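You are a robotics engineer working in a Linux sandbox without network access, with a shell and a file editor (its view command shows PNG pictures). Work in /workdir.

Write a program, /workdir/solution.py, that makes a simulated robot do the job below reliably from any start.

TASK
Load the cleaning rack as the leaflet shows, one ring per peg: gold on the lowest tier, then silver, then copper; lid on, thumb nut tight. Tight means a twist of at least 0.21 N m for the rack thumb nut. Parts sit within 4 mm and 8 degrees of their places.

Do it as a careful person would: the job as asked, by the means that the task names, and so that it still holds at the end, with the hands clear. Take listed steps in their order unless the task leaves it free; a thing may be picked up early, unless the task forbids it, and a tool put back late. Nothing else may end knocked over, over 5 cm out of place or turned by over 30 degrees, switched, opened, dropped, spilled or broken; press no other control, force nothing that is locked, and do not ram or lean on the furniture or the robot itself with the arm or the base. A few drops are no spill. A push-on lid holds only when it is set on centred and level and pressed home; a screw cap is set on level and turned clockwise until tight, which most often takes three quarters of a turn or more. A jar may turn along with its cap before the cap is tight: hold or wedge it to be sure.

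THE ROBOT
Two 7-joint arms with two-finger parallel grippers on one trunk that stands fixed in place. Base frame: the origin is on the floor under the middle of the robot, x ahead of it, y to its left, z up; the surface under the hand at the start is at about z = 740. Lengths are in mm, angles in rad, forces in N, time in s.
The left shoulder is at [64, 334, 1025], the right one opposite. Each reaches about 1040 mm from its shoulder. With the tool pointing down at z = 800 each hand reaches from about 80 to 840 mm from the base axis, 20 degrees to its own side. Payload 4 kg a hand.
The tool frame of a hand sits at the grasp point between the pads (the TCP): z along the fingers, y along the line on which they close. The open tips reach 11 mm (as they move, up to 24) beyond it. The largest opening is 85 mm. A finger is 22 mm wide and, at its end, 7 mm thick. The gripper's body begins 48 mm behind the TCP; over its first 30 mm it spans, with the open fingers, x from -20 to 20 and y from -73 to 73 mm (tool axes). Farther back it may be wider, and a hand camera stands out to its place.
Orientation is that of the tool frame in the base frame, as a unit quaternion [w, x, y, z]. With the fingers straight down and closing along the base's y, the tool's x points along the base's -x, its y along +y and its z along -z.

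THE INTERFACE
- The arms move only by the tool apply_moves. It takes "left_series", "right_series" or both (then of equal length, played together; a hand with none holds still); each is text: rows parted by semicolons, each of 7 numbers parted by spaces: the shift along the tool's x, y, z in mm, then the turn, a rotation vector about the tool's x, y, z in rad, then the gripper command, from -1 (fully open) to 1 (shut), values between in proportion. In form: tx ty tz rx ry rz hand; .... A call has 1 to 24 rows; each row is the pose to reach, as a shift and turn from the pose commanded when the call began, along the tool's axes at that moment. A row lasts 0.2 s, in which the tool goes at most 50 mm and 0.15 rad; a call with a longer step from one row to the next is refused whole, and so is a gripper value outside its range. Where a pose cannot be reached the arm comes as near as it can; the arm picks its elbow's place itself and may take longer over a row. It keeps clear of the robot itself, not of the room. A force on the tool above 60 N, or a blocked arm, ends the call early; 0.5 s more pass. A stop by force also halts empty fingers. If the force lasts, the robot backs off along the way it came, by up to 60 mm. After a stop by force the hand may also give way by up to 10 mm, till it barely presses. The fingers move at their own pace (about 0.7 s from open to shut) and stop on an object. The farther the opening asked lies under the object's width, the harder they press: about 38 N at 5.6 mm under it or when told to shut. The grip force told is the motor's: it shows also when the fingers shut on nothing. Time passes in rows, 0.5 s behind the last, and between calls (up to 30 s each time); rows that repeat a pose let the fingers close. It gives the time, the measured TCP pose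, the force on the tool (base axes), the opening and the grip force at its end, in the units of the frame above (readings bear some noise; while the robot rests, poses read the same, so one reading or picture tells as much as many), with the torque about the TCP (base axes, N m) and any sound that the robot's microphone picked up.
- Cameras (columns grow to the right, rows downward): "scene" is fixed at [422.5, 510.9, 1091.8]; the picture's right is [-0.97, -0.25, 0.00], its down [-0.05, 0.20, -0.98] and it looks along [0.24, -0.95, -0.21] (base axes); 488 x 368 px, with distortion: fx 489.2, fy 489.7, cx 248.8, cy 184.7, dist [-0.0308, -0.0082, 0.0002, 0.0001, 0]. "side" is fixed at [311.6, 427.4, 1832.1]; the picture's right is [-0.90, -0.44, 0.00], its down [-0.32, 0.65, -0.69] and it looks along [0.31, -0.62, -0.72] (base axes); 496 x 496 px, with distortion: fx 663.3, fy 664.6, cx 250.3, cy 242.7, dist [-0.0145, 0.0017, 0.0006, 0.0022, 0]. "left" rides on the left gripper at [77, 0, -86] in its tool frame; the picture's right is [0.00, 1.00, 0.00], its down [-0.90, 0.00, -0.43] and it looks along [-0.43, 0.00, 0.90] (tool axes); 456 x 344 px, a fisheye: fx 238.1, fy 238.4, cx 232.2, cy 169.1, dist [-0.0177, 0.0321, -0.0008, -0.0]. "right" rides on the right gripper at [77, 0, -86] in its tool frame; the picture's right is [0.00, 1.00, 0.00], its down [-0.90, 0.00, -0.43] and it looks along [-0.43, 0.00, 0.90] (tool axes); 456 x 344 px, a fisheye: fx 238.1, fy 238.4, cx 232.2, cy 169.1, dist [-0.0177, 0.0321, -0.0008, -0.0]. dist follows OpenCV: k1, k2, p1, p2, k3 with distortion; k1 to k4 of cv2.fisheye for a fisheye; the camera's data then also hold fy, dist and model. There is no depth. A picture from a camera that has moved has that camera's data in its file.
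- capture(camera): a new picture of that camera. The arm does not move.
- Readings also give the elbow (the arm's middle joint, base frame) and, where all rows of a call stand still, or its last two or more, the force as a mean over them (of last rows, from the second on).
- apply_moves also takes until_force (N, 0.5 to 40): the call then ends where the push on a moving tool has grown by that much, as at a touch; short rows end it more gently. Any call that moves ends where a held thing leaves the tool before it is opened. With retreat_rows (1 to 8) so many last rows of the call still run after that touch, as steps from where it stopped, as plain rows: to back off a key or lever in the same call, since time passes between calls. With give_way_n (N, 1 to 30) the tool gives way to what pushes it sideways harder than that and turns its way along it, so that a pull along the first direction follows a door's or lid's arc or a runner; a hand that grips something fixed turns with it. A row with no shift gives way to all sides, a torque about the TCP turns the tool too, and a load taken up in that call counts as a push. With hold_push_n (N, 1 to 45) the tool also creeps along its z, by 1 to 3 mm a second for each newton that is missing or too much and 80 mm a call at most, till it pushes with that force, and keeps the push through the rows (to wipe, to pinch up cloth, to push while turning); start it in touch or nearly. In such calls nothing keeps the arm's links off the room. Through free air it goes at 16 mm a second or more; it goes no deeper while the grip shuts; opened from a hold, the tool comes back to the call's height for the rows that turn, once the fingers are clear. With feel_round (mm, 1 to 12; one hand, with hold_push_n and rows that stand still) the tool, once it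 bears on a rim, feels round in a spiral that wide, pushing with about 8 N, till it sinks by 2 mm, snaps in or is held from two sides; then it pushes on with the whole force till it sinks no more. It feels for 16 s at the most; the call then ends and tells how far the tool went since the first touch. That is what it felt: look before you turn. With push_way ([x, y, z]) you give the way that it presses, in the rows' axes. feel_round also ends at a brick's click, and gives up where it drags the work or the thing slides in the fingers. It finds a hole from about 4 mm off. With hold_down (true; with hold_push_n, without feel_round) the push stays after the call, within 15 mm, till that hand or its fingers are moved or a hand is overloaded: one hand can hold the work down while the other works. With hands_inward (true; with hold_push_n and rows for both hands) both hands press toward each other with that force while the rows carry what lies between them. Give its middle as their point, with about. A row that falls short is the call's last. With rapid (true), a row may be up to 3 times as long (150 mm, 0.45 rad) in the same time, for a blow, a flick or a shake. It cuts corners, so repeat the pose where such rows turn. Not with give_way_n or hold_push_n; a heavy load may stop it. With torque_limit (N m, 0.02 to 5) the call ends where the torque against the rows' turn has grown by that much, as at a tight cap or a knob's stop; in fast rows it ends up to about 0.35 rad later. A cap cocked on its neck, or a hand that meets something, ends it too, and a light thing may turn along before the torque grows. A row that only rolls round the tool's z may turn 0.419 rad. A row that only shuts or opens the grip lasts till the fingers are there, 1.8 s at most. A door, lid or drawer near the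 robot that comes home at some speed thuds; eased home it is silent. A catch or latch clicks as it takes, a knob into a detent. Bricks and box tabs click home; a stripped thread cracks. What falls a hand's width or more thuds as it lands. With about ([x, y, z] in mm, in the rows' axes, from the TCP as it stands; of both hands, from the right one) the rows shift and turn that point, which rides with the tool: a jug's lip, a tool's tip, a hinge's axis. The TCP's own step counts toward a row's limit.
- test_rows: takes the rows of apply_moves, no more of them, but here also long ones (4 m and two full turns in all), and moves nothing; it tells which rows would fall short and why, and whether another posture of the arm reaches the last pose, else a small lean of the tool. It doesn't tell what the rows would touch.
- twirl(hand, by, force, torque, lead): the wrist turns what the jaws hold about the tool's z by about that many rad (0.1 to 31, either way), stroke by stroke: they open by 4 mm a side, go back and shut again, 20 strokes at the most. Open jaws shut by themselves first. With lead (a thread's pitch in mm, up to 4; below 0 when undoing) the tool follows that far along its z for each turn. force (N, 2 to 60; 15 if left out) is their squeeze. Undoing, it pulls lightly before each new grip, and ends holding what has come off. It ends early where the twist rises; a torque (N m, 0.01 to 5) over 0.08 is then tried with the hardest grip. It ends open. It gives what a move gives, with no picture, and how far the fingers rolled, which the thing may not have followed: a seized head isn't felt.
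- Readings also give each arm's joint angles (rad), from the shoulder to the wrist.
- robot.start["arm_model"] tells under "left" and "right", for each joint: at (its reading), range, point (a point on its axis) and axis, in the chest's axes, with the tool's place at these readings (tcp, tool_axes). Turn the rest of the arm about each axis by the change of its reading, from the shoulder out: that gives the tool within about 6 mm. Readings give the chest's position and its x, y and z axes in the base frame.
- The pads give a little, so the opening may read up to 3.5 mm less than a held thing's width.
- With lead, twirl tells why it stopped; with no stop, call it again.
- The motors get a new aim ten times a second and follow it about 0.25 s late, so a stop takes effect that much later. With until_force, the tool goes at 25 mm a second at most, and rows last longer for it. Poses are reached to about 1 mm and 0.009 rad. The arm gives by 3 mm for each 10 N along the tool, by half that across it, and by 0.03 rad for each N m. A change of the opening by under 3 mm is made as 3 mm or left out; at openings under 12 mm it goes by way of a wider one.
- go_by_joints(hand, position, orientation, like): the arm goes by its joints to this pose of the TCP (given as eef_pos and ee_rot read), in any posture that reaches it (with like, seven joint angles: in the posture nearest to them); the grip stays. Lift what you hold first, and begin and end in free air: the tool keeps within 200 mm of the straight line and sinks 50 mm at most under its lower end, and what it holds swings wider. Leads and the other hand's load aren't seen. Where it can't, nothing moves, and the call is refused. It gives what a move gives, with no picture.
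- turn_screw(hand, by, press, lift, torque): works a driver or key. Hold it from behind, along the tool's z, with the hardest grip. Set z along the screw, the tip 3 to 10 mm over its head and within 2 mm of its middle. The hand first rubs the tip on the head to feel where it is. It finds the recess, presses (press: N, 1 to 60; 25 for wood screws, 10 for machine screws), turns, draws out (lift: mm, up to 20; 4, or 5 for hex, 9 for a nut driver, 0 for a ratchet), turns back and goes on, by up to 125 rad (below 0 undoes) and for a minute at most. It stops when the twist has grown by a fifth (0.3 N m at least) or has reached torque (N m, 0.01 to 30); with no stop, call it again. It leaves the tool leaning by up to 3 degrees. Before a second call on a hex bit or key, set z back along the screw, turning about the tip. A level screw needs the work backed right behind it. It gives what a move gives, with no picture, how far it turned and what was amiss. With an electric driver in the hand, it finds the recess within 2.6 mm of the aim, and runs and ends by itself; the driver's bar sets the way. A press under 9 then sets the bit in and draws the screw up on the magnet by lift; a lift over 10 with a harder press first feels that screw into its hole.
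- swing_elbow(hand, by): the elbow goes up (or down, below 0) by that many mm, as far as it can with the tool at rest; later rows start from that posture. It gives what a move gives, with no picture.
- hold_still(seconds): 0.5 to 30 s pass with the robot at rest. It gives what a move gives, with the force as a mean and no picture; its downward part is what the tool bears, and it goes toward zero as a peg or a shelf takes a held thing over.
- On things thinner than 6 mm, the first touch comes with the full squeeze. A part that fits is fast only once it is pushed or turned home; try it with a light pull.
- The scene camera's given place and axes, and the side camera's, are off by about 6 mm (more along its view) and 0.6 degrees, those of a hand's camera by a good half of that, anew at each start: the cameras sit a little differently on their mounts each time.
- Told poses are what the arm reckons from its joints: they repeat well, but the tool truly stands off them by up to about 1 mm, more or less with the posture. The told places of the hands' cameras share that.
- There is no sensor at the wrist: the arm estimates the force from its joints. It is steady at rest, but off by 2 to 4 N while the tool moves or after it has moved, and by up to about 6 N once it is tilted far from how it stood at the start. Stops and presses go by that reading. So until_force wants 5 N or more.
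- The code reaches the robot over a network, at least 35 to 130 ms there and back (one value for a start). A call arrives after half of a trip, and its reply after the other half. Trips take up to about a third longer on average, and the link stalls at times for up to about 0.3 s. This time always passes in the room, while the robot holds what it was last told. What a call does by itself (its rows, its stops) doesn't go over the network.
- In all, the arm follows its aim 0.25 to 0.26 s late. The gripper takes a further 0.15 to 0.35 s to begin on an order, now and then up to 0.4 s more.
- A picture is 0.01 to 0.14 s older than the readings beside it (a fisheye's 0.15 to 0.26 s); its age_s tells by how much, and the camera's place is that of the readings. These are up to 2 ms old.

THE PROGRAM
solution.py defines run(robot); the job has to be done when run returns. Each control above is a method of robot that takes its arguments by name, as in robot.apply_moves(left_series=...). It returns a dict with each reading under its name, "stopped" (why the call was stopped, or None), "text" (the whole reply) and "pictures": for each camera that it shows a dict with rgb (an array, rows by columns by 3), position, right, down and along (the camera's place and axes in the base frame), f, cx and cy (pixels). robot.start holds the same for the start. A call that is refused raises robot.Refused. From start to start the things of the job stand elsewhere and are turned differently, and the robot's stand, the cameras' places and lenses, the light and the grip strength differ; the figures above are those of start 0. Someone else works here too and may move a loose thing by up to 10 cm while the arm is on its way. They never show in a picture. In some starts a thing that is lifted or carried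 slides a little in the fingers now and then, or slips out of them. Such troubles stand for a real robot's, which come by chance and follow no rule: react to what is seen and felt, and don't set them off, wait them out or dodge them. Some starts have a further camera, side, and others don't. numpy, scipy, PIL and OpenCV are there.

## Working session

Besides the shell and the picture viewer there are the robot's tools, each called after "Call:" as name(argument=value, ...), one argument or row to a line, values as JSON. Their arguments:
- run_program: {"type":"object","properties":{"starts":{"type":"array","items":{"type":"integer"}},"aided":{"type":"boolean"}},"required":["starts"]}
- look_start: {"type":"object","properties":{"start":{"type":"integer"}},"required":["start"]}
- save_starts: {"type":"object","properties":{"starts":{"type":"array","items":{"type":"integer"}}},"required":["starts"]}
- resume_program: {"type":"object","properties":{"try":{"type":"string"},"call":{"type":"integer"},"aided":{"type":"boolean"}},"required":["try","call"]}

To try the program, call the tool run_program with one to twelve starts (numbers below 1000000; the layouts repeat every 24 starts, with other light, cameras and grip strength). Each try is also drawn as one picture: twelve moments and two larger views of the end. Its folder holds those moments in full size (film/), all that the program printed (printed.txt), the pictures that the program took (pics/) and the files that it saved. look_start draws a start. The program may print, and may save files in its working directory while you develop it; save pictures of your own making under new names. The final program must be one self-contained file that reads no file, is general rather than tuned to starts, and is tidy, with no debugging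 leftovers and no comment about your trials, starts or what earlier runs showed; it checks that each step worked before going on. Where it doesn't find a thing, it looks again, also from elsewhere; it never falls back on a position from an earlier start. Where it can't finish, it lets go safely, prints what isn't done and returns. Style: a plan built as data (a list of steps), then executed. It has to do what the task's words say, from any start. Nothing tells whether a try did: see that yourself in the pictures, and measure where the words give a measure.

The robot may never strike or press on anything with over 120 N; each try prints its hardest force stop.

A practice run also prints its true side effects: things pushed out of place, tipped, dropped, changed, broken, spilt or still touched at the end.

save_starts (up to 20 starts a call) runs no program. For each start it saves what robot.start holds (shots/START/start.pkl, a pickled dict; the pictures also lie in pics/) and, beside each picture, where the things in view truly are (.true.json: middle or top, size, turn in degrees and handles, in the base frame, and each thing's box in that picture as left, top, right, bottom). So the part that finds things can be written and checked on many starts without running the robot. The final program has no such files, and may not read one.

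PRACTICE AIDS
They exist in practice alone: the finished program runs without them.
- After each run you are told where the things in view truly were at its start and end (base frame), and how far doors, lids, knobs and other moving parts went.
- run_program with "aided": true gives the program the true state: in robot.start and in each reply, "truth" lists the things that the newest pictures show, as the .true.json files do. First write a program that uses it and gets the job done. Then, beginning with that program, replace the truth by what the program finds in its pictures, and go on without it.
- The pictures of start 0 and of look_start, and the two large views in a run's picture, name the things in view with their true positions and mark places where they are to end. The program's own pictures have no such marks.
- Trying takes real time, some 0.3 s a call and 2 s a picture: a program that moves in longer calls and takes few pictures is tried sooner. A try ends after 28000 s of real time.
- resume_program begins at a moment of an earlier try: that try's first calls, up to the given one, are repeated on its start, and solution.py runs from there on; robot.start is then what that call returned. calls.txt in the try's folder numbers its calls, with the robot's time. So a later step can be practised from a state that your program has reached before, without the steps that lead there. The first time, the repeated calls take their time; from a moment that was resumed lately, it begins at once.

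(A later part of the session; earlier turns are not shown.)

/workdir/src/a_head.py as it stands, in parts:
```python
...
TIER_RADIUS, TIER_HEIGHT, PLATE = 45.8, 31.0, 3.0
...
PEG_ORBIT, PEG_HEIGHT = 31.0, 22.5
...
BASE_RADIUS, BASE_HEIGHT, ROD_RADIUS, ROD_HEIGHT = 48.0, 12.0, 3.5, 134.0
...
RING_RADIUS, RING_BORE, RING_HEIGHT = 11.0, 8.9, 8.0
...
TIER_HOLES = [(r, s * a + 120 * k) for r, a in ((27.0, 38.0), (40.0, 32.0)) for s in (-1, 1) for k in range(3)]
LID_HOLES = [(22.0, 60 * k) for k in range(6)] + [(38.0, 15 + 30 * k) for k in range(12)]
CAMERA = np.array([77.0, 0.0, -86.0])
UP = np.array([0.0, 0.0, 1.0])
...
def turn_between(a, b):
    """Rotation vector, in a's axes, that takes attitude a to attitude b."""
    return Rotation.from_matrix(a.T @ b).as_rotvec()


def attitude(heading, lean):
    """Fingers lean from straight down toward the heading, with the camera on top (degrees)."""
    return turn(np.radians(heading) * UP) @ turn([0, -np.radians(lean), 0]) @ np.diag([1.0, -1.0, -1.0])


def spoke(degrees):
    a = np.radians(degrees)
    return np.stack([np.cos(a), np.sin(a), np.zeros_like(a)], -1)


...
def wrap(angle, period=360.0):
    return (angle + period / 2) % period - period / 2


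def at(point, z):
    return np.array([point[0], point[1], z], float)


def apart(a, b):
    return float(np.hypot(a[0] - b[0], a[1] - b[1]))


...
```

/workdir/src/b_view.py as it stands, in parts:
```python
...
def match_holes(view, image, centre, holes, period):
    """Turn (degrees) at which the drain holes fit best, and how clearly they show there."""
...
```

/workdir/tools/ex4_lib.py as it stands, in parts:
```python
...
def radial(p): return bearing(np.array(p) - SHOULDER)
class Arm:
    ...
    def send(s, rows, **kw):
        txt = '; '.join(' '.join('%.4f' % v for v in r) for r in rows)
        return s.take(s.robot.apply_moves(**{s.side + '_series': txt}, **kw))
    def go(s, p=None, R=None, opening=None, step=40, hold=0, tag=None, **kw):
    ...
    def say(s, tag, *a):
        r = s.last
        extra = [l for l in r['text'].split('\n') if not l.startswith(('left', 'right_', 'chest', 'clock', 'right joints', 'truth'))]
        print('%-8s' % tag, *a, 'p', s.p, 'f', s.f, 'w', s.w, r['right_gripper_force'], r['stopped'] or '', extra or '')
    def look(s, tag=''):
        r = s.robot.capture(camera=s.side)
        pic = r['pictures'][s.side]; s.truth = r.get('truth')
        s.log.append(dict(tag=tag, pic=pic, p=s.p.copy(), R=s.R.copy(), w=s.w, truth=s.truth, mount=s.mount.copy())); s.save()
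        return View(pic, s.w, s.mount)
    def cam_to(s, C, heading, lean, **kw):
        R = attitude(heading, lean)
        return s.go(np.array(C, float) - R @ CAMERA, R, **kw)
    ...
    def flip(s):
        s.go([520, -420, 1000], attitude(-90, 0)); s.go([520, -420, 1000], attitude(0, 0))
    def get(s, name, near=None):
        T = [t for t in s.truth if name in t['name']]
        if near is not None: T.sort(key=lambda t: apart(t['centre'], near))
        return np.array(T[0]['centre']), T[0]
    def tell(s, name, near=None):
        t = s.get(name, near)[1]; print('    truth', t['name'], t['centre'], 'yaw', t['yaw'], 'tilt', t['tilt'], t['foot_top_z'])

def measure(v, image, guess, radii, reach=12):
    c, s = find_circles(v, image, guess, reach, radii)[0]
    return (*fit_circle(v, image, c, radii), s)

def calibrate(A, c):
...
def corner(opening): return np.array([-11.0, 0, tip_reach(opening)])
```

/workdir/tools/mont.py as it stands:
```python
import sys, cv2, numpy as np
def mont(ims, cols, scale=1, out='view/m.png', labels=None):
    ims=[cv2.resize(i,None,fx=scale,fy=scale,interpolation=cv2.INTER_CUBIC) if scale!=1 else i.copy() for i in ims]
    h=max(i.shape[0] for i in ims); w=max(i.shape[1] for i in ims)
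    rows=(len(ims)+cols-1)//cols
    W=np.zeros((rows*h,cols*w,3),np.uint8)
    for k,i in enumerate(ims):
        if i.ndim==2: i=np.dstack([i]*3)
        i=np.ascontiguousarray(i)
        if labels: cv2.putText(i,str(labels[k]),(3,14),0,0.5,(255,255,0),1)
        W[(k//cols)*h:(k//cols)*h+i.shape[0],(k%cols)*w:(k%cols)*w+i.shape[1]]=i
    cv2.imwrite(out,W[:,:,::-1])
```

```bash
cd /workdir; d=$(ls -d runs/* | tail -1); sed 's/np.float64//g; s/array//g' $d/printed.txt | sed -E 's/([0-9]\.[0-9]{2})[0-9]+/\1/g' | cut -c1-260 | head -50; python3 -c "
import pickle,sys; sys.path.insert(0,'tools')
from mont import *
L=pickle.load(open('$d/log.pkl','rb'))[-10:]
mont([l['pic']['rgb'][120:330,110:350] for l in L],5,1.5,labels=[l['tag'] for l in L])
"
```

```text
mount [ 3.85 -0.78 -2.27] [-0.13  0.22 -0.11] [ 567.44 -547.5 ] [ 0.05  0.1  -0.08  0.06  0.08 -0.04  0.05 -0.05 -0.04 -0.09]
above    dt 1.4 n 4 err [-0.95  0.    0.06] [-0.04  0.24  0.11] p [ 631.9 -480.   771.7] f [2.  0.3 2.6] w 21.6 0.1  
touch    dt 2.8 n 12 err [-0.05 -0.4   4.86] [-0.04  0.13  0.11] p [ 632.8 -480.4  765.5] f [ 0.2 -0.1  1.6] w 21.6 0.3 stopped in row 11 (right hand): the force on the tool changed by as much as was asked; the commanded pose now lies on the row's line, as far
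   corner [ 640.02 -480.4   739.87]
above    dt 1.5 n 4 err [ 0.3   0.5  -0.63] [ 0.11 -0.11  0.11] p [ 651.3 -479.5  769.6] f [ 0.7 -1.5  0.9] w 21.6 0.1  
touch    dt 2.3 n 11 err [ 0.8  -0.1   7.67] [0.   0.11 0.  ] p [ 651.8 -480.1  766.9] f [ 0.4 -0.7  2. ] w 21.6 0.0 stopped in row 9 (right hand): the force on the tool changed by as much as was asked; the commanded pose now lies on the row's line, as far alo
   corner [ 640.85 -480.1   742.62]
above    dt 1.4 n 4 err [ 0.17 -0.6  -0.44] [ 0.04  0.13 -0.11] p [ 634.1 -480.6  769.9] f [0.5 0.1 0.6] w 40.4 0.1  
touch    dt 2.7 n 11 err [-0.53  0.3   4.86] [ 0.15 -0.12 -0.07] p [ 633.4 -479.7  764.2] f [1.2 0.  2.2] w 40.4 0.2 stopped in row 11 (right hand): the force on the tool changed by as much as was asked; the commanded pose now lies on the row's line, as far al
   corner [ 639.38 -479.66  739.89]
small[0.3, 0, 0] dt 1.0 n 2 err [-0.9  1.  -0.4] [0. 0. 0.] p [ 633.6 -479.2  824.1] f [0.4 0.6 1.6] w 40.4 0.1  
small[0.3, 0, 0] dt 1.0 n 2 err [ 0.6 -0.5  0. ] [0. 0. 0.] p [ 634.5 -479.7  824.1] f [0.5 1.6 2.3] w 40.4 0.0  
small[0, 0.5, 0] dt 1.0 n 2 err [ 0.  -0.5  0. ] [0. 0. 0.] p [ 634.5 -479.7  824.1] f [0.5 1.6 2.3] w 40.4 0.0  
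small[0, -0.5, 0] dt 1.0 n 2 err [0.  0.5 0. ] [0. 0. 0.] p [ 634.5 -479.7  824.1] f [0.4 1.6 2.3] w 40.4 0.1  
small[0, 0, 1] dt 1.0 n 2 err [ 0.1 -0.1  0.2] [0. 0. 0.] p [ 634.6 -479.8  825.3] f [0.6 1.5 1.1] w 40.4 0.0  
small[0, 0, -0.3] dt 1.1 n 2 err [0.  0.  0.2] [0. 0. 0.] p [ 634.6 -479.8  825.2] f [0.6 1.4 1.1] w 40.4 0.1  
small[0, 0, 0] dt 1.0 n 2 err [0. 0. 0.] [0. 0. 0.] p [ 634.6 -479.8  825.2] f [0.6 1.5 1.1] w 40.4 0.1  
small[0, 0, 0] dt 1.0 n 2 err [0. 0. 0.] [0. 0. 0.] p [ 634.6 -479.8  825.2] f [0.6 1.5 1.1] w 40.4 0.1  
stand (([ 714.68, -352.54,  751.5 ]), (-0.39), 0.71, 0.74) tip (([ 715.33, -351.6 ,  873.5 ]), (0.11), 0.74, 0.78)
stand (([ 724.91, -351.54,  751.5 ]), (-0.05), 0.14, -0.06) tip (([ 721.07, -354.26,  873.5 ]), (0.05), 0.57, 0.11)
tier (([ 567.27, -547.49,  741.5 ]), (0.08), 0.95, 0.97) ((10.18), 0.80)
down     dt 1.6 n 5 err [ 0.35  0.64 -0.42] [ 0.22 -0.07  0.07] p [ 560.9 -544.   779.4] f [0.9 1.4 2.6] w 30.0 0.0  
shut     dt 2.0 n 5 err [ 0.  -0.1  0.2] [0. 0. 0.] p [ 560.9 -544.1  779.6] f [1.  1.4 3.1] w 16.4 21.5  
    truth peg tier [567.0, -547.0, 756.0] yaw 100.0 tilt 0 [740.0, 771.0]
lift     dt 1.9 n 5 err [-0.1 -0.2  0.7] [0. 0. 0.] p [ 560.8 -544.3  930.3] f [0.7 2.6 2.2] w 16.4 20.8  
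inhand [-19.54  -0.23  35.28] [-19.9    0.8   34.98] ((0.02), 0.90, 0.91) bore-rim [-0.79 -0.39 29.5 ] ((-0.47), 1.0, 0.97)
    truth peg tier [567.0, -547.0, 906.0] yaw 100.0 tilt 0 [890.0, 921.0]
back     dt 2.1 n 7 err [-0.45 -0.19 -0.49] [0.19 0.13 0.07] p [ 567.3 -346.6  929.1] f [-1.4 -0.2  1.2] w 16.4 20.6  
inhand [-19.41  -0.44  35.4 ] [-19.9    0.8   34.98] ((0.12), 0.96, 0.93) bore-rim [-0.3  -0.08 29.5 ] ((0.21), 0.98, 0.95)
    truth peg tier [574.0, -347.0, 905.0] yaw 122.0 tilt 0 [889.0, 921.0]
stand (([ 711.95, -356.91,  751.  ]), (-0.22), 0.14, -0.00)
over     dt 2.0 n 6 err [ 0.3   0.25 -0.89] [-0.17 -0.37 -0.3 ] p [ 718.  -350.3  918.7] f [0.6 0.3 1.5] w 16.4 21.1  
inhand [-19.59  -0.    35.24] [-19.9    0.8   34.98] ((0.14), 0.94, 0.92) bore-rim [-0.48 -0.48 29.5 ] ((-0.48), 0.97, 0.97)
    truth peg tier [725.0, -351.0, 895.0] yaw 122.0 tilt 0 [879.0, 911.0]
fix      dt 1.4 n 3 err [-0.23 -0.57  0.7 ] [0.08 0.24 0.03] p [ 717.3 -351.7  917.4] f [1.6 0.6 1.6] w 16.4 21.0  
inhand [-19.25  -0.03  35.53] [-19.9    0.8   34.98] ((0.06), 0.96, 0.93) bore-rim [-0.95 -0.67 29.5 ] ((-0.48), 0.97, 0.98)
    truth peg tier [724.0, -352.0, 893.0] yaw 122.0 tilt 0 [877.0, 909.0]
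off [  0.65  -0.29 127.84]
enter    dt 4.1 n 17 err [-0.35  0.71 -0.6 ] [ 0.18 -0.23  0.07] p [ 716.3 -350.7  900.8] f [-0.6  0.6  2.9] w 16.4 20.8  
inhand [-19.66   0.02  35.18] [-19.9    0.8   34.98] ((-0.00), 0.92, 0.92) bore-rim [-0.58 -0.8  29.5 ] ((-0.51), 1.0, 0.97)
    truth peg tier [723.0, -351.0, 877.0] yaw 122.0 tilt 0 [861.0, 892.0]
slide    dt 3.0 n 11 err [ 0.1 -0.4 -0.5] [ 0.12  0.13 -0.07] p [ 716.4 -351.1  845.3] f [0.8 0.7 2.3] w 16.4 21.2  
seat     dt 3.6 n 15 err [1.  0.3 3.9] [ 0.01  0.6  -0.11] p [ 717.4 -350.8  791.2] f [-1.   0.6  5.3] w 16.4 20.4  
inhand [-19.25  -0.01  35.54] [-19.9    0.8   34.98] ((0.08), 0.96, 0.92) bore-rim [-1.08 -0.66 29.5 ] ((-0.86), 1.0, 0.86)
    truth peg tier [725.0, -351.0, 767.0] yaw 122.0 tilt 1 [751.0, 784.0]
open     dt 2.4 n 4 err [0. 0. 0.] [0. 0. 0.] p [ 717.4 -350.8  791.2] f [0.1 0.4 1.5] w 30.0 0.1  
leave    dt 1.0 n 2 err [-0.67 -0.19 -3.26] [ 0.06 -0.36  0.14] p [ 684.2 -350.1  825.9] f [ 0.8 -0.4  2. ] w 30.0 0.0  
    truth peg tier [724.0, -351.0, 764.0] yaw 120.0 tilt 11 [737.0, 791.0]
    truth cleaning rack stand [782.0, -387.0, 807.0] yaw -76.0 tilt 0 [740.0, 874.0]
tier (([ 727.67, -352.52,  753.5 ]), (-0.88), 0.87, 0.92) ((30.89), 0.47) tip (([ 730.34, -351.63,  873.  ]), (2.26), 0.23, 0.06)
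```

View /workdir/view/m.png

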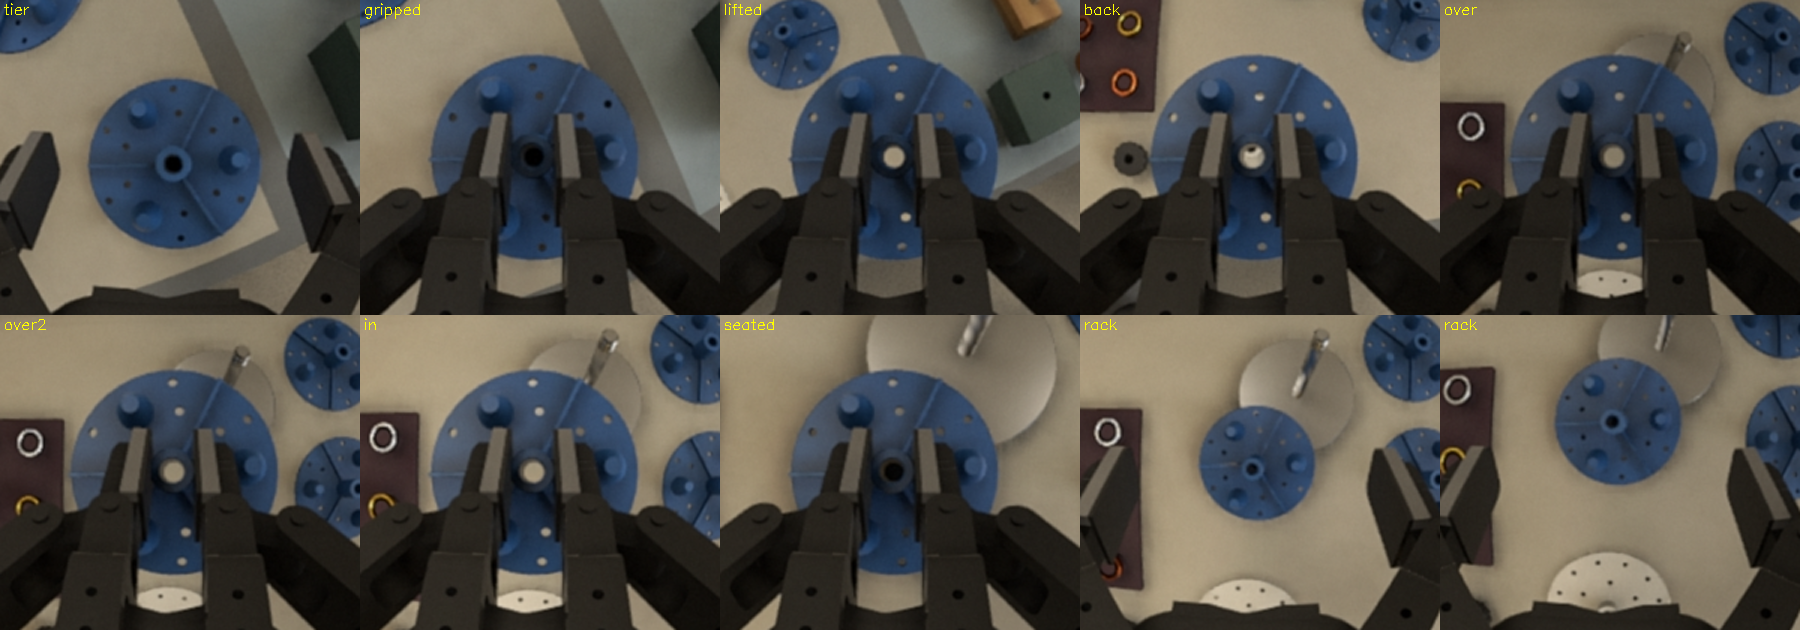

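```bash
cd /workdir; cat > tools/ex5.py <<'E'

def run(robot):
    sys.stdout = open('out.txt', 'w', buffering=1)
    A = Arm(robot); A.flip()
    A.cam_to([660, -400, 1110], 0, 25, hold=2); A.look('survey'); T0 = A.truth + robot.start['truth']
    tier = A.get('tier', [500, -500])[0]; st = A.get('stand')[0]
    calibrate(A, tier)
    def high(): A.go(at(A.p, max(A.p[2], 935)))
    def hover(c, z, h=None, lean=40, tag=''):
        h = radial(c) if h is None else h
        R = attitude(h, lean); p = at(c, z) - R @ CAMERA
        if apart(p, A.p) > 25: high(); A.go(at(p, max(p[2], 935)), R)
        A.go(p, R, hold=2); return A.look(tag)
    def rod_look(level):
        nonlocal st
        for k in range(3):
            v = hover(st, 1025, tag='rack%d' % level); s2 = A.get('stand')[0]
            if apart(s2, st) < 3: break
            st = s2
        if level == 0: c = measure(v, v.rgb, at(st, 751.5), [BASE_RADIUS]); yaw = None
        else:
            c = measure(v, v.blue, at(st, 753.5 + 31 * (level - 1)), [TIER_RADIUS]); yaw = match_holes(v, v.blue, c[0], TIER_HOLES, 120)
        tip = measure(v, v.rgb, at(c[0], 873), [3.3], 2)
        print('rack', level, c, yaw, 'tip', tip); A.tell('stand')
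        return (c[0] if level == 0 else tip[0]), (yaw[0] if yaw else None), c[0]
    def pick(c, zc, w, h, lean=40, off=0):
        R = attitude(h, lean); k = corner(w) + R.T @ (off * spoke(h))
        A.go(at(c, zc + 35) - R @ k, R, w + 14, hold=3)
        A.go(at(c, zc) - R @ k, R, step=12, hold=1, tag='down')
        A.go(opening=0, hold=1, tag='shut')
    def thread(name, c, level, h, rod):
        R = attitude(radial(rod), 40); lid = name == 'lid'
        pick(c, 746 if lid else 754, 16, h); held = A.R.T @ (at(c, 740) - A.p)
        high(); A.go(at(rod, 890) - R @ held, R); A.go(at(rod, 879) - R @ held, R, hold=2, tag='over')
        v = A.look('over'); g = A.p + A.R @ held
        rim = measure(v, v.rgb if lid else v.blue, g + 1.5 * UP, [TIER_RADIUS], 5); print('rim', rim, 'off', rim[0] - rod)
        A.go(A.p + at(rod - rim[0], -14), R, step=1, until_force=6, tag='enter'); A.look('in')
        if A.last['stopped']:
            A.send([[0, 0, 0, 0, 0, 0, 1]] * 2, hold_push_n=8, feel_round=4, push_way=(A.R.T @ -UP).tolist()); A.say('feel'); print(A.last['text'][:400])
        z = 752 + 31 * level; g = A.p + A.R @ held
        A.go(A.p + [0, 0, z - 4 - g[2]], R, step=5, until_force=8, tag='slide'); print('bottom', A.p + A.R @ held); A.look('seated'); A.tell(name, rod); A.tell('stand')
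        A.go(opening=30, hold=1); A.go(A.p - 50 * A.R[:, 2]); high(); A.go(opening=85)
    def ring(name, level, centre, a):
        c = [np.array(t['centre']) for t in T0 if name in t['name'] and not any(apart(t['centre'], u) < 5 for u in used)][0]; used.append(c)
        v = hover(c, 935, tag='ring'); r = measure(v, v.rgb, at(c, 763.5), [RING_BORE, RING_RADIUS], 6); print('ring', c, r); c = r[0]
        pick(c, 757, 22, radial(c)); held = A.R.T @ (at(c, 756) - A.p); high(); A.tell(name, c)
        h = a + 180; R = attitude(h, 40); z = 755 + 31 * level; peg = centre + PEG_ORBIT * spoke(a)
        A.go(at(peg - 25 * spoke(h), 905) - R @ held, R); A.go(at(peg - 10 * spoke(h), z + 30) - R @ held, R);  A.go(at(peg, z + 26) - R @ held, R, hold=2, tag='overpeg'); v = A.look('overpeg')
        g = A.p + A.R @ held; r = measure(v, v.rgb, g + 7.5 * UP, [RING_BORE, RING_RADIUS], 4)
        t = measure(v, v.blue, at(centre, z - 1.5), [TIER_RADIUS], 5); y = match_holes(v, v.blue, t[0], TIER_HOLES, 120)
        peg = t[0] + PEG_ORBIT * spoke(a + wrap(y[0] - a, 120)); print('held', r[0] - g, r[1:], 'tier', t, y, wrap(y[0] - a, 120))
        A.go(A.p + at(peg - r[0], -24.5), R, step=3, until_force=7, hold=1, tag='onpeg'); A.look('onpeg')
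        A.go(opening=31, hold=1); A.go(A.p + 30 * UP - 10 * spoke(h), hold=2); A.look('left'); A.tell(name, peg); A.go(A.p + 40 * UP - 30 * spoke(h)); high(); A.go(opening=85)
    def spin(centre, level, h0, h1):
        hover(centre, 1030, h0); pick(centre, 752 + 31 * level + 16, 16, h0)
        k = A.R.T @ (at(centre, A.p[2]) - A.p); n = int(abs(h1 - h0) / 7) + 1
        rows = [np.r_[A.R.T @ (at(centre, A.p[2]) - attitude(h, 40) @ k - A.p), turn_between(A.R, attitude(h, 40)), 1] for h in np.linspace(h0, h1, n + 1)[1:]]
        A.send(rows); A.say('spin'); A.tell('stand'); A.go(opening=30, hold=1); A.go(A.p - 50 * A.R[:, 2]); high(); A.go(opening=85)
    used = []; tiers = sorted({tuple(t['centre']) for t in T0 if 'tier' in t['name']}, reverse=True)
    for level, name in enumerate(('gold', 'silver', 'copper')):
        rod, _, _ = rod_look(level); c = np.array(tiers[level])
        v = hover(c, 935, tag='tier'); c = measure(v, v.blue, at(c, 741.5), [TIER_RADIUS])[0]; yaw = match_holes(v, v.blue, c, TIER_HOLES, 120)[0]
        dh = wrap(yaw - radial(c), 120); print('dh', dh)
        thread('tier', c, level, radial(c) + dh, rod)
        rod, yaw, centre = rod_look(level + 1); b = radial(rod) + 180
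        a = b + 60 + wrap(yaw - b - 60, 120)
        ring(name, level, centre, a); ring(name, level, centre, a - 120)
        rod, yaw, centre = rod_look(level + 1)
        spin(centre, level, radial(rod) + 60, radial(rod) - 60)
        rod, yaw, centre = rod_look(level + 1); ring(name, level, centre, b + 60 + wrap(yaw - b - 60, 120))
    rod, _, _ = rod_look(3)
    c = [np.array(t['centre']) for t in T0 if 'lid' in t['name']][0]
    v = hover(c, 935, tag='lid'); r = measure(v, v.rgb, at(c, 742), [TIER_RADIUS]); print('lid', r, match_holes(v, v.grey, r[0], LID_HOLES, 60))
    thread('lid', r[0], 3, radial(c), rod)
    hover(rod, 1025, tag='done'); print('mount', A.mount.tolist())
E
cat src/a_head.py src/b_view.py tools/ex4_lib.py tools/ex5.py > solution.py
cat > tools/show.sh <<'E'
sed 's/np.float64//g; s/array//g' $1 | sed -E 's/([0-9]\.[0-9]{2})[0-9]+/\1/g; s/ +/ /g; s/stopped in row ([0-9]+) \(right hand\): the force on the tool changed.*/FORCE \1/' | cut -c1-220
E
```

```text
(no output)
```

Call:
run_program(
  starts=[10],
  aided=true,
)

```text
start 10: the program crashed; ended at 256 s after 196 calls; force stops 0; side effects: none; picture: runs/010_start10/film.png
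truly, at the start (base frame, mm): cleaning rack stand middle [722.0, -375.0, 807.0], turned -140.0 degrees; peg tier middle [560.0, -605.0, 756.0], turned 54.0 degrees; plain gold ring middle [640.0, -178.0, 760.0], turned -90.0 degrees; plain gold ring middle [695.0, -282.0, 760.0], turned -90.0 degrees; plain gold ring middle [750.0, -230.0, 760.0], turned -90.0 degrees; peg tier middle [705.0, -545.0, 756.0], turned -65.0 degrees; plain silver ring middle [640.0, -230.0, 760.0], turned -90.0 degrees; plain silver ring middle [695.0, -178.0, 760.0], turned -90.0 degrees; plain silver ring middle [750.0, -282.0, 760.0], turned -90.0 degrees; peg tier middle [820.0, -545.0, 756.0], turned -40.0 degrees; plain copper ring middle [640.0, -282.0, 760.0], turned -90.0 degrees; plain copper ring middle [695.0, -230.0, 760.0], turned -90.0 degrees; plain copper ring middle [750.0, -178.0, 760.0], turned -90.0 degrees; rack lid middle [587.0, -404.0, 749.0], turned -96.0 degrees; rack thumb nut middle [547.0, -273.0, 749.0], turned -131.0 degrees; transformer cover middle [565.0, -720.0, 766.0], turned -90.0 degrees
truly, at the end (base frame, mm): cleaning rack stand middle [722.0, -375.0, 807.0], turned -140.0 degrees; peg tier middle [560.0, -605.0, 756.0], turned 54.0 degrees; plain gold ring middle [709.0, -348.0, 759.0], turned -168.0 degrees; plain gold ring middle [754.0, -376.0, 759.0], turned 84.0 degrees; plain gold ring middle [889.0, -351.0, 751.0], turned 168.0 degrees; peg tier middle [722.0, -375.0, 799.0], turned -33.0 degrees; plain silver ring middle [616.0, -342.0, 744.0], turned -51.0 degrees; plain silver ring middle [708.0, -348.0, 790.0], turned -168.0 degrees; plain silver ring middle [750.0, -282.0, 760.0], turned -90.0 degrees; peg tier middle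 [722.0, -375.0, 767.0], turned -153.0 degrees; plain copper ring middle [640.0, -282.0, 760.0], turned -90.0 degrees; plain copper ring middle [695.0, -230.0, 760.0], turned -90.0 degrees; plain copper ring middle [750.0, -178.0, 760.0], turned -90.0 degrees; rack lid middle [587.0, -404.0, 749.0], turned -96.0 degrees; rack thumb nut middle [547.0, -273.0, 749.0], turned -131.0 degrees; rack leaflet middle [996.0, -374.0, 873.0], turned -91.0 degrees
Traceback (most recent call last):
  File "solution.py", line 343, in run
    spin(centre, level, radial(rod) + 60, radial(rod) - 60)
    ~~~~^^^^^^^^^^^^^^^^^^^^^^^^^^^^^^^^^^^^^^^^^^^^^^^^^^^
  File "solution.py", line 332, in spin
    A.send(rows); A.say('spin'); A.tell('stand'); A.go(opening=30, hold=1); A.go(A.p - 50 * A.R[:, 2]); high(); A.go(opening=85)
    ~~~~~~^^^^^^
  File "solution.py", line 226, in send
    return s.take(s.robot.apply_moves(**{s.side + '_series': txt}, **kw))
                  ~~~~~~~~~~~~~~~~~~~^^^^^^^^^^^^^^^^^^^^^^^^^^^^^^^^^^^
Refused: row 1 steps farther than a row can; nothing moved
```

```bash
cd /workdir; d=$(ls -d runs/* | tail -1); sh tools/show.sh $d/out.txt | head -48; python3 -c "
import pickle,sys; sys.path.insert(0,'tools')
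from mont import *
L=pickle.load(open('$d/log.pkl','rb')); L=L[6:18]+L[-6:]
mont([l['pic']['rgb'][120:310,130:330] for l in L],6,1.5,labels=[l['tag'] for l in L])
"
```

```text
mount [ 0.77 -1.35 4.7 ] [-0.15 0.12 0.17] [ 560.66 -603.9 ] [ 0.02 0.09 -0.01 0.06 0. -0.2 -0.15 -0.1 0.15 0.13]
rack 0 (([ 722.52, -374.08, 751.5 ]), (-0.66), 0.72, 0.78) None tip (([ 722.12, -374.27, 873. ]), (-0.27), 0.64, 0.66)
 truth cleaning rack stand [722.0, -375.0, 807.0] yaw -140.0 tilt 0 [740.0, 874.0]
dh 5.23
down dt 1.3 n 4 err [-0.18 0.52 0.08] [-0.01 -0.09 0.22] p [ 812.7 -542.5 779.9] f [2.1 0.8 0.5] w 30.1 0.1 
shut dt 1.4 n 2 err [-0.4 -0.5 0.1] [-0.15 0.38 -0.17] p [ 812.3 -543. 780. ] f [ 2.1 -0.7 0.9] w 16.3 25.1 
over dt 1.2 n 3 err [-0.16 -0.82 -0.24] [ 0.09 -0.34 -0.15] p [ 714.7 -374.6 918.8] f [2.5 0.1 2. ] w 16.3 24.7 
rim (([ 722.3 , -373.71, 880.22]), (0.57), 0.94, 0.93) off [ -0.22 0.37 128.72]
enter dt 3.6 n 15 err [ 0.08 -0.13 0. ] [ 0.38 -0.13 0.08] p [ 715. -375.1 904.8] f [ 1.2 0.2 -0.1] w 16.3 24.2 
slide dt 5.8 n 24 err [-0.2 0. 4.04] [ 0.1 0.24 -0.14] p [ 714.8 -375.1 792.1] f [1.8 0. 1.6] w 16.3 25.0 FORCE 24
bottom [ 722.63 -375.4 752.09]
 truth peg tier [722.0, -376.0, 768.0] yaw -33.0 tilt 0 [752.0, 783.0]
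 truth cleaning rack stand [722.0, -375.0, 807.0] yaw -140.0 tilt 0 [740.0, 874.0]
rack 1 (([ 722.42, -374.35, 753.5 ]), (0.40), 0.98, 0.98) ((116.90), 0.79) tip (([ 722.19, -374.6 , 873. ]), (0.37), 0.61, 0.77)
 truth cleaning rack stand [722.0, -375.0, 807.0] yaw -140.0 tilt 0 [740.0, 874.0]
ring [ 640. -178. 760.] (([ 639.94, -177.13, 763.5 ]), (0.15), 0.9, 0.97)
down dt 1.4 n 4 err [ 0.26 0.8 -0.54] [ 0.28 0.28 -0.26] p [ 633.3 -178.2 782.1] f [ 0.2 -0.8 1.4] w 36.5 0.0 
shut dt 1.4 n 2 err [ 0. -0.3 1.1] [-0.01 0.11 -0.01] p [ 633.3 -178.5 783.2] f [ 0.3 -0.5 2.3] w 22.1 25.3 
 truth plain gold ring [640.0, -178.0, 760.0] yaw -90.0 tilt 0 [756.0, 764.0]
overpeg dt 2.0 n 3 err [ 0. -1.53 -0.14] [ 0.11 -0.16 -0.01] p [ 701.5 -407.1 808.1] f [2. 0.3 0.5] w 22.1 24.3 
held [-0.19 0.82 7.5 ] ((0.73), 0.68, 0.88) tier (([ 722.85, -374.35, 753.5 ]), (0.51), 0.82, 0.83) ((116.92), 0.83) 0.02
onpeg dt 2.7 n 10 err [-0.02 0.36 0.5 ] [ 0.09 -0.19 0.04] p [ 702.2 -406. 784.1] f [ 0.6 -0.6 0.5] w 22.1 24.5 
 truth plain gold ring [706.0, -402.0, 759.0] yaw -48.0 tilt 0 [755.0, 763.0]
ring [ 695. -282. 760.] (([ 695. , -281.24, 763.5 ]), (0.18), 0.93, 0.95)
down dt 1.4 n 4 err [ 0.13 -0.17 0.56] [0. 0.03 0.25] p [ 688. -282. 783.2] f [ 2.1 0.4 -0.6] w 36.5 0.1 
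shut dt 1.6 n 2 err [0. 0. 0.] [ 0.04 -0. -0.11] p [ 688. -282. 783.2] f [ 2.1 0.3 -0.4] w 22.1 24.3 
 truth plain gold ring [695.0, -282.0, 760.0] yaw -90.0 tilt 0 [756.0, 764.0]
overpeg dt 1.2 n 3 err [-0.3 0.1 0.2] [-0.1 0.02 -0.12] p [ 704.8 -340.4 808.4] f [0.4 0.1 0.3] w 22.1 24.9 
held [0.14 0.98 7.5 ] ((0.14), 0.87, 0.86) tier (([ 722.67, -374.58, 753.5 ]), (0.55), 0.80, 0.78) ((116.84), 0.82) -0.05
onpeg dt 2.7 n 10 err [-0.08 0.06 -0.2 ] [ 0.15 -0.17 0.07] p [ 705.2 -341.6 783.7] f [-0.4 0.4 1.2] w 22.1 24.9 
 truth plain gold ring [708.0, -348.0, 759.0] yaw -156.0 tilt 0 [755.0, 763.0]
rack 1 (([ 722.7 , -374.53, 753.5 ]), (0.39), 0.96, 0.95) ((116.91), 0.78) tip (([ 722.01, -374.79, 873. ]), (0.36), 0.78, 0.75)
 truth cleaning rack stand [722.0, -375.0, 807.0] yaw -140.0 tilt 0 [740.0, 874.0]
down dt 1.4 n 4 err [-0.37 1.02 -0.02] [-0.14 -0.02 -0.26] p [ 718.3 -379.6 793.8] f [ 1.7 -2.4 0.8] w 30.4 0.0 
shut dt 1.6 n 2 err [ 0.2 -0.3 -0.1] [0.4 0.13 0.25] p [ 718.5 -379.9 793.7] f [ 1.4 -1.6 0.1] w 16.0 24.5 
spin p [ 719.9 -369.6 793.8] f [-2.2 -1.5 0.6] w 16.0 25.6 
 truth cleaning rack stand [722.0, -375.0, 807.0] yaw -140.0 tilt 0 [740.0, 874.0]
rack 1 (([ 722.33, -373.69, 753.5 ]), (0.55), 0.92, 0.92) ((116.29), 0.79) tip (([ 721.85, -374.77, 873. ]), (0.30), 0.76, 0.74)
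 truth cleaning rack stand [722.0, -375.0, 807.0] yaw -140.0 tilt 0 [740.0, 874.0]
ring [ 750. -230. 760.] (([ 750.05, -228.74, 763.5 ]), (0.26), 0.97, 0.96)
down dt 1.3 n 4 err [-0.18 0.52 0.16] [ 0.14 0.11 -0.04] p [ 742.8 -229.3 782.8] f [2. 0. 1.2] w 36.5 0.1 
shut dt 1.4 n 2 err [ 0.1 -0.5 0.1] [0. 0. 0.] p [ 742.9 -229.8 782.9] f [ 2.3 -1.1 0.8] w 22.1 24.6 
 truth plain gold ring [750.0, -230.0, 760.0] yaw -90.0 tilt 0 [756.0, 764.0]
overpeg dt 0.7 n 6 err [ 9.33 61.2 125.39] [-12.8 0.02 15.31] p [ 710.4 -344.2 933.3] f [ 1.1 -1. -0.7] w 22.1 25.3 ['right hand out of reach, approached as far as the arm can: row 1 (row 1: joint 7 at its end (1 is at t
held [-0.84 0.88 7.5 ] ((0.08), 0.85, 0.85) tier (([ 721.77, -374.13, 753.5 ]), (0.47), 0.84, 0.60) ((116.27), 0.52) -0.02
onpeg dt 1.1 n 24 err [10.73 60.7 24.5 ] [-12.8 0.02 15.31] p [ 710.3 -344.3 933.3] f [1. 0.2 0.5] w 22.1 25.1 ['right hand out of reach, approached as far as the arm can: row 2 (row 2: joint 7 at its end (1 is at the sh
 truth plain gold ring [709.0, -348.0, 759.0] yaw -168.0 tilt 0 [755.0, 763.0]
rack 1 (([ 722.32, -373.47, 753.5 ]), (0.49), 0.92, 0.93) ((116.29), 0.79) tip (([ 722.4 , -374.71, 873. ]), (0.52), 0.66, 0.72)
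```

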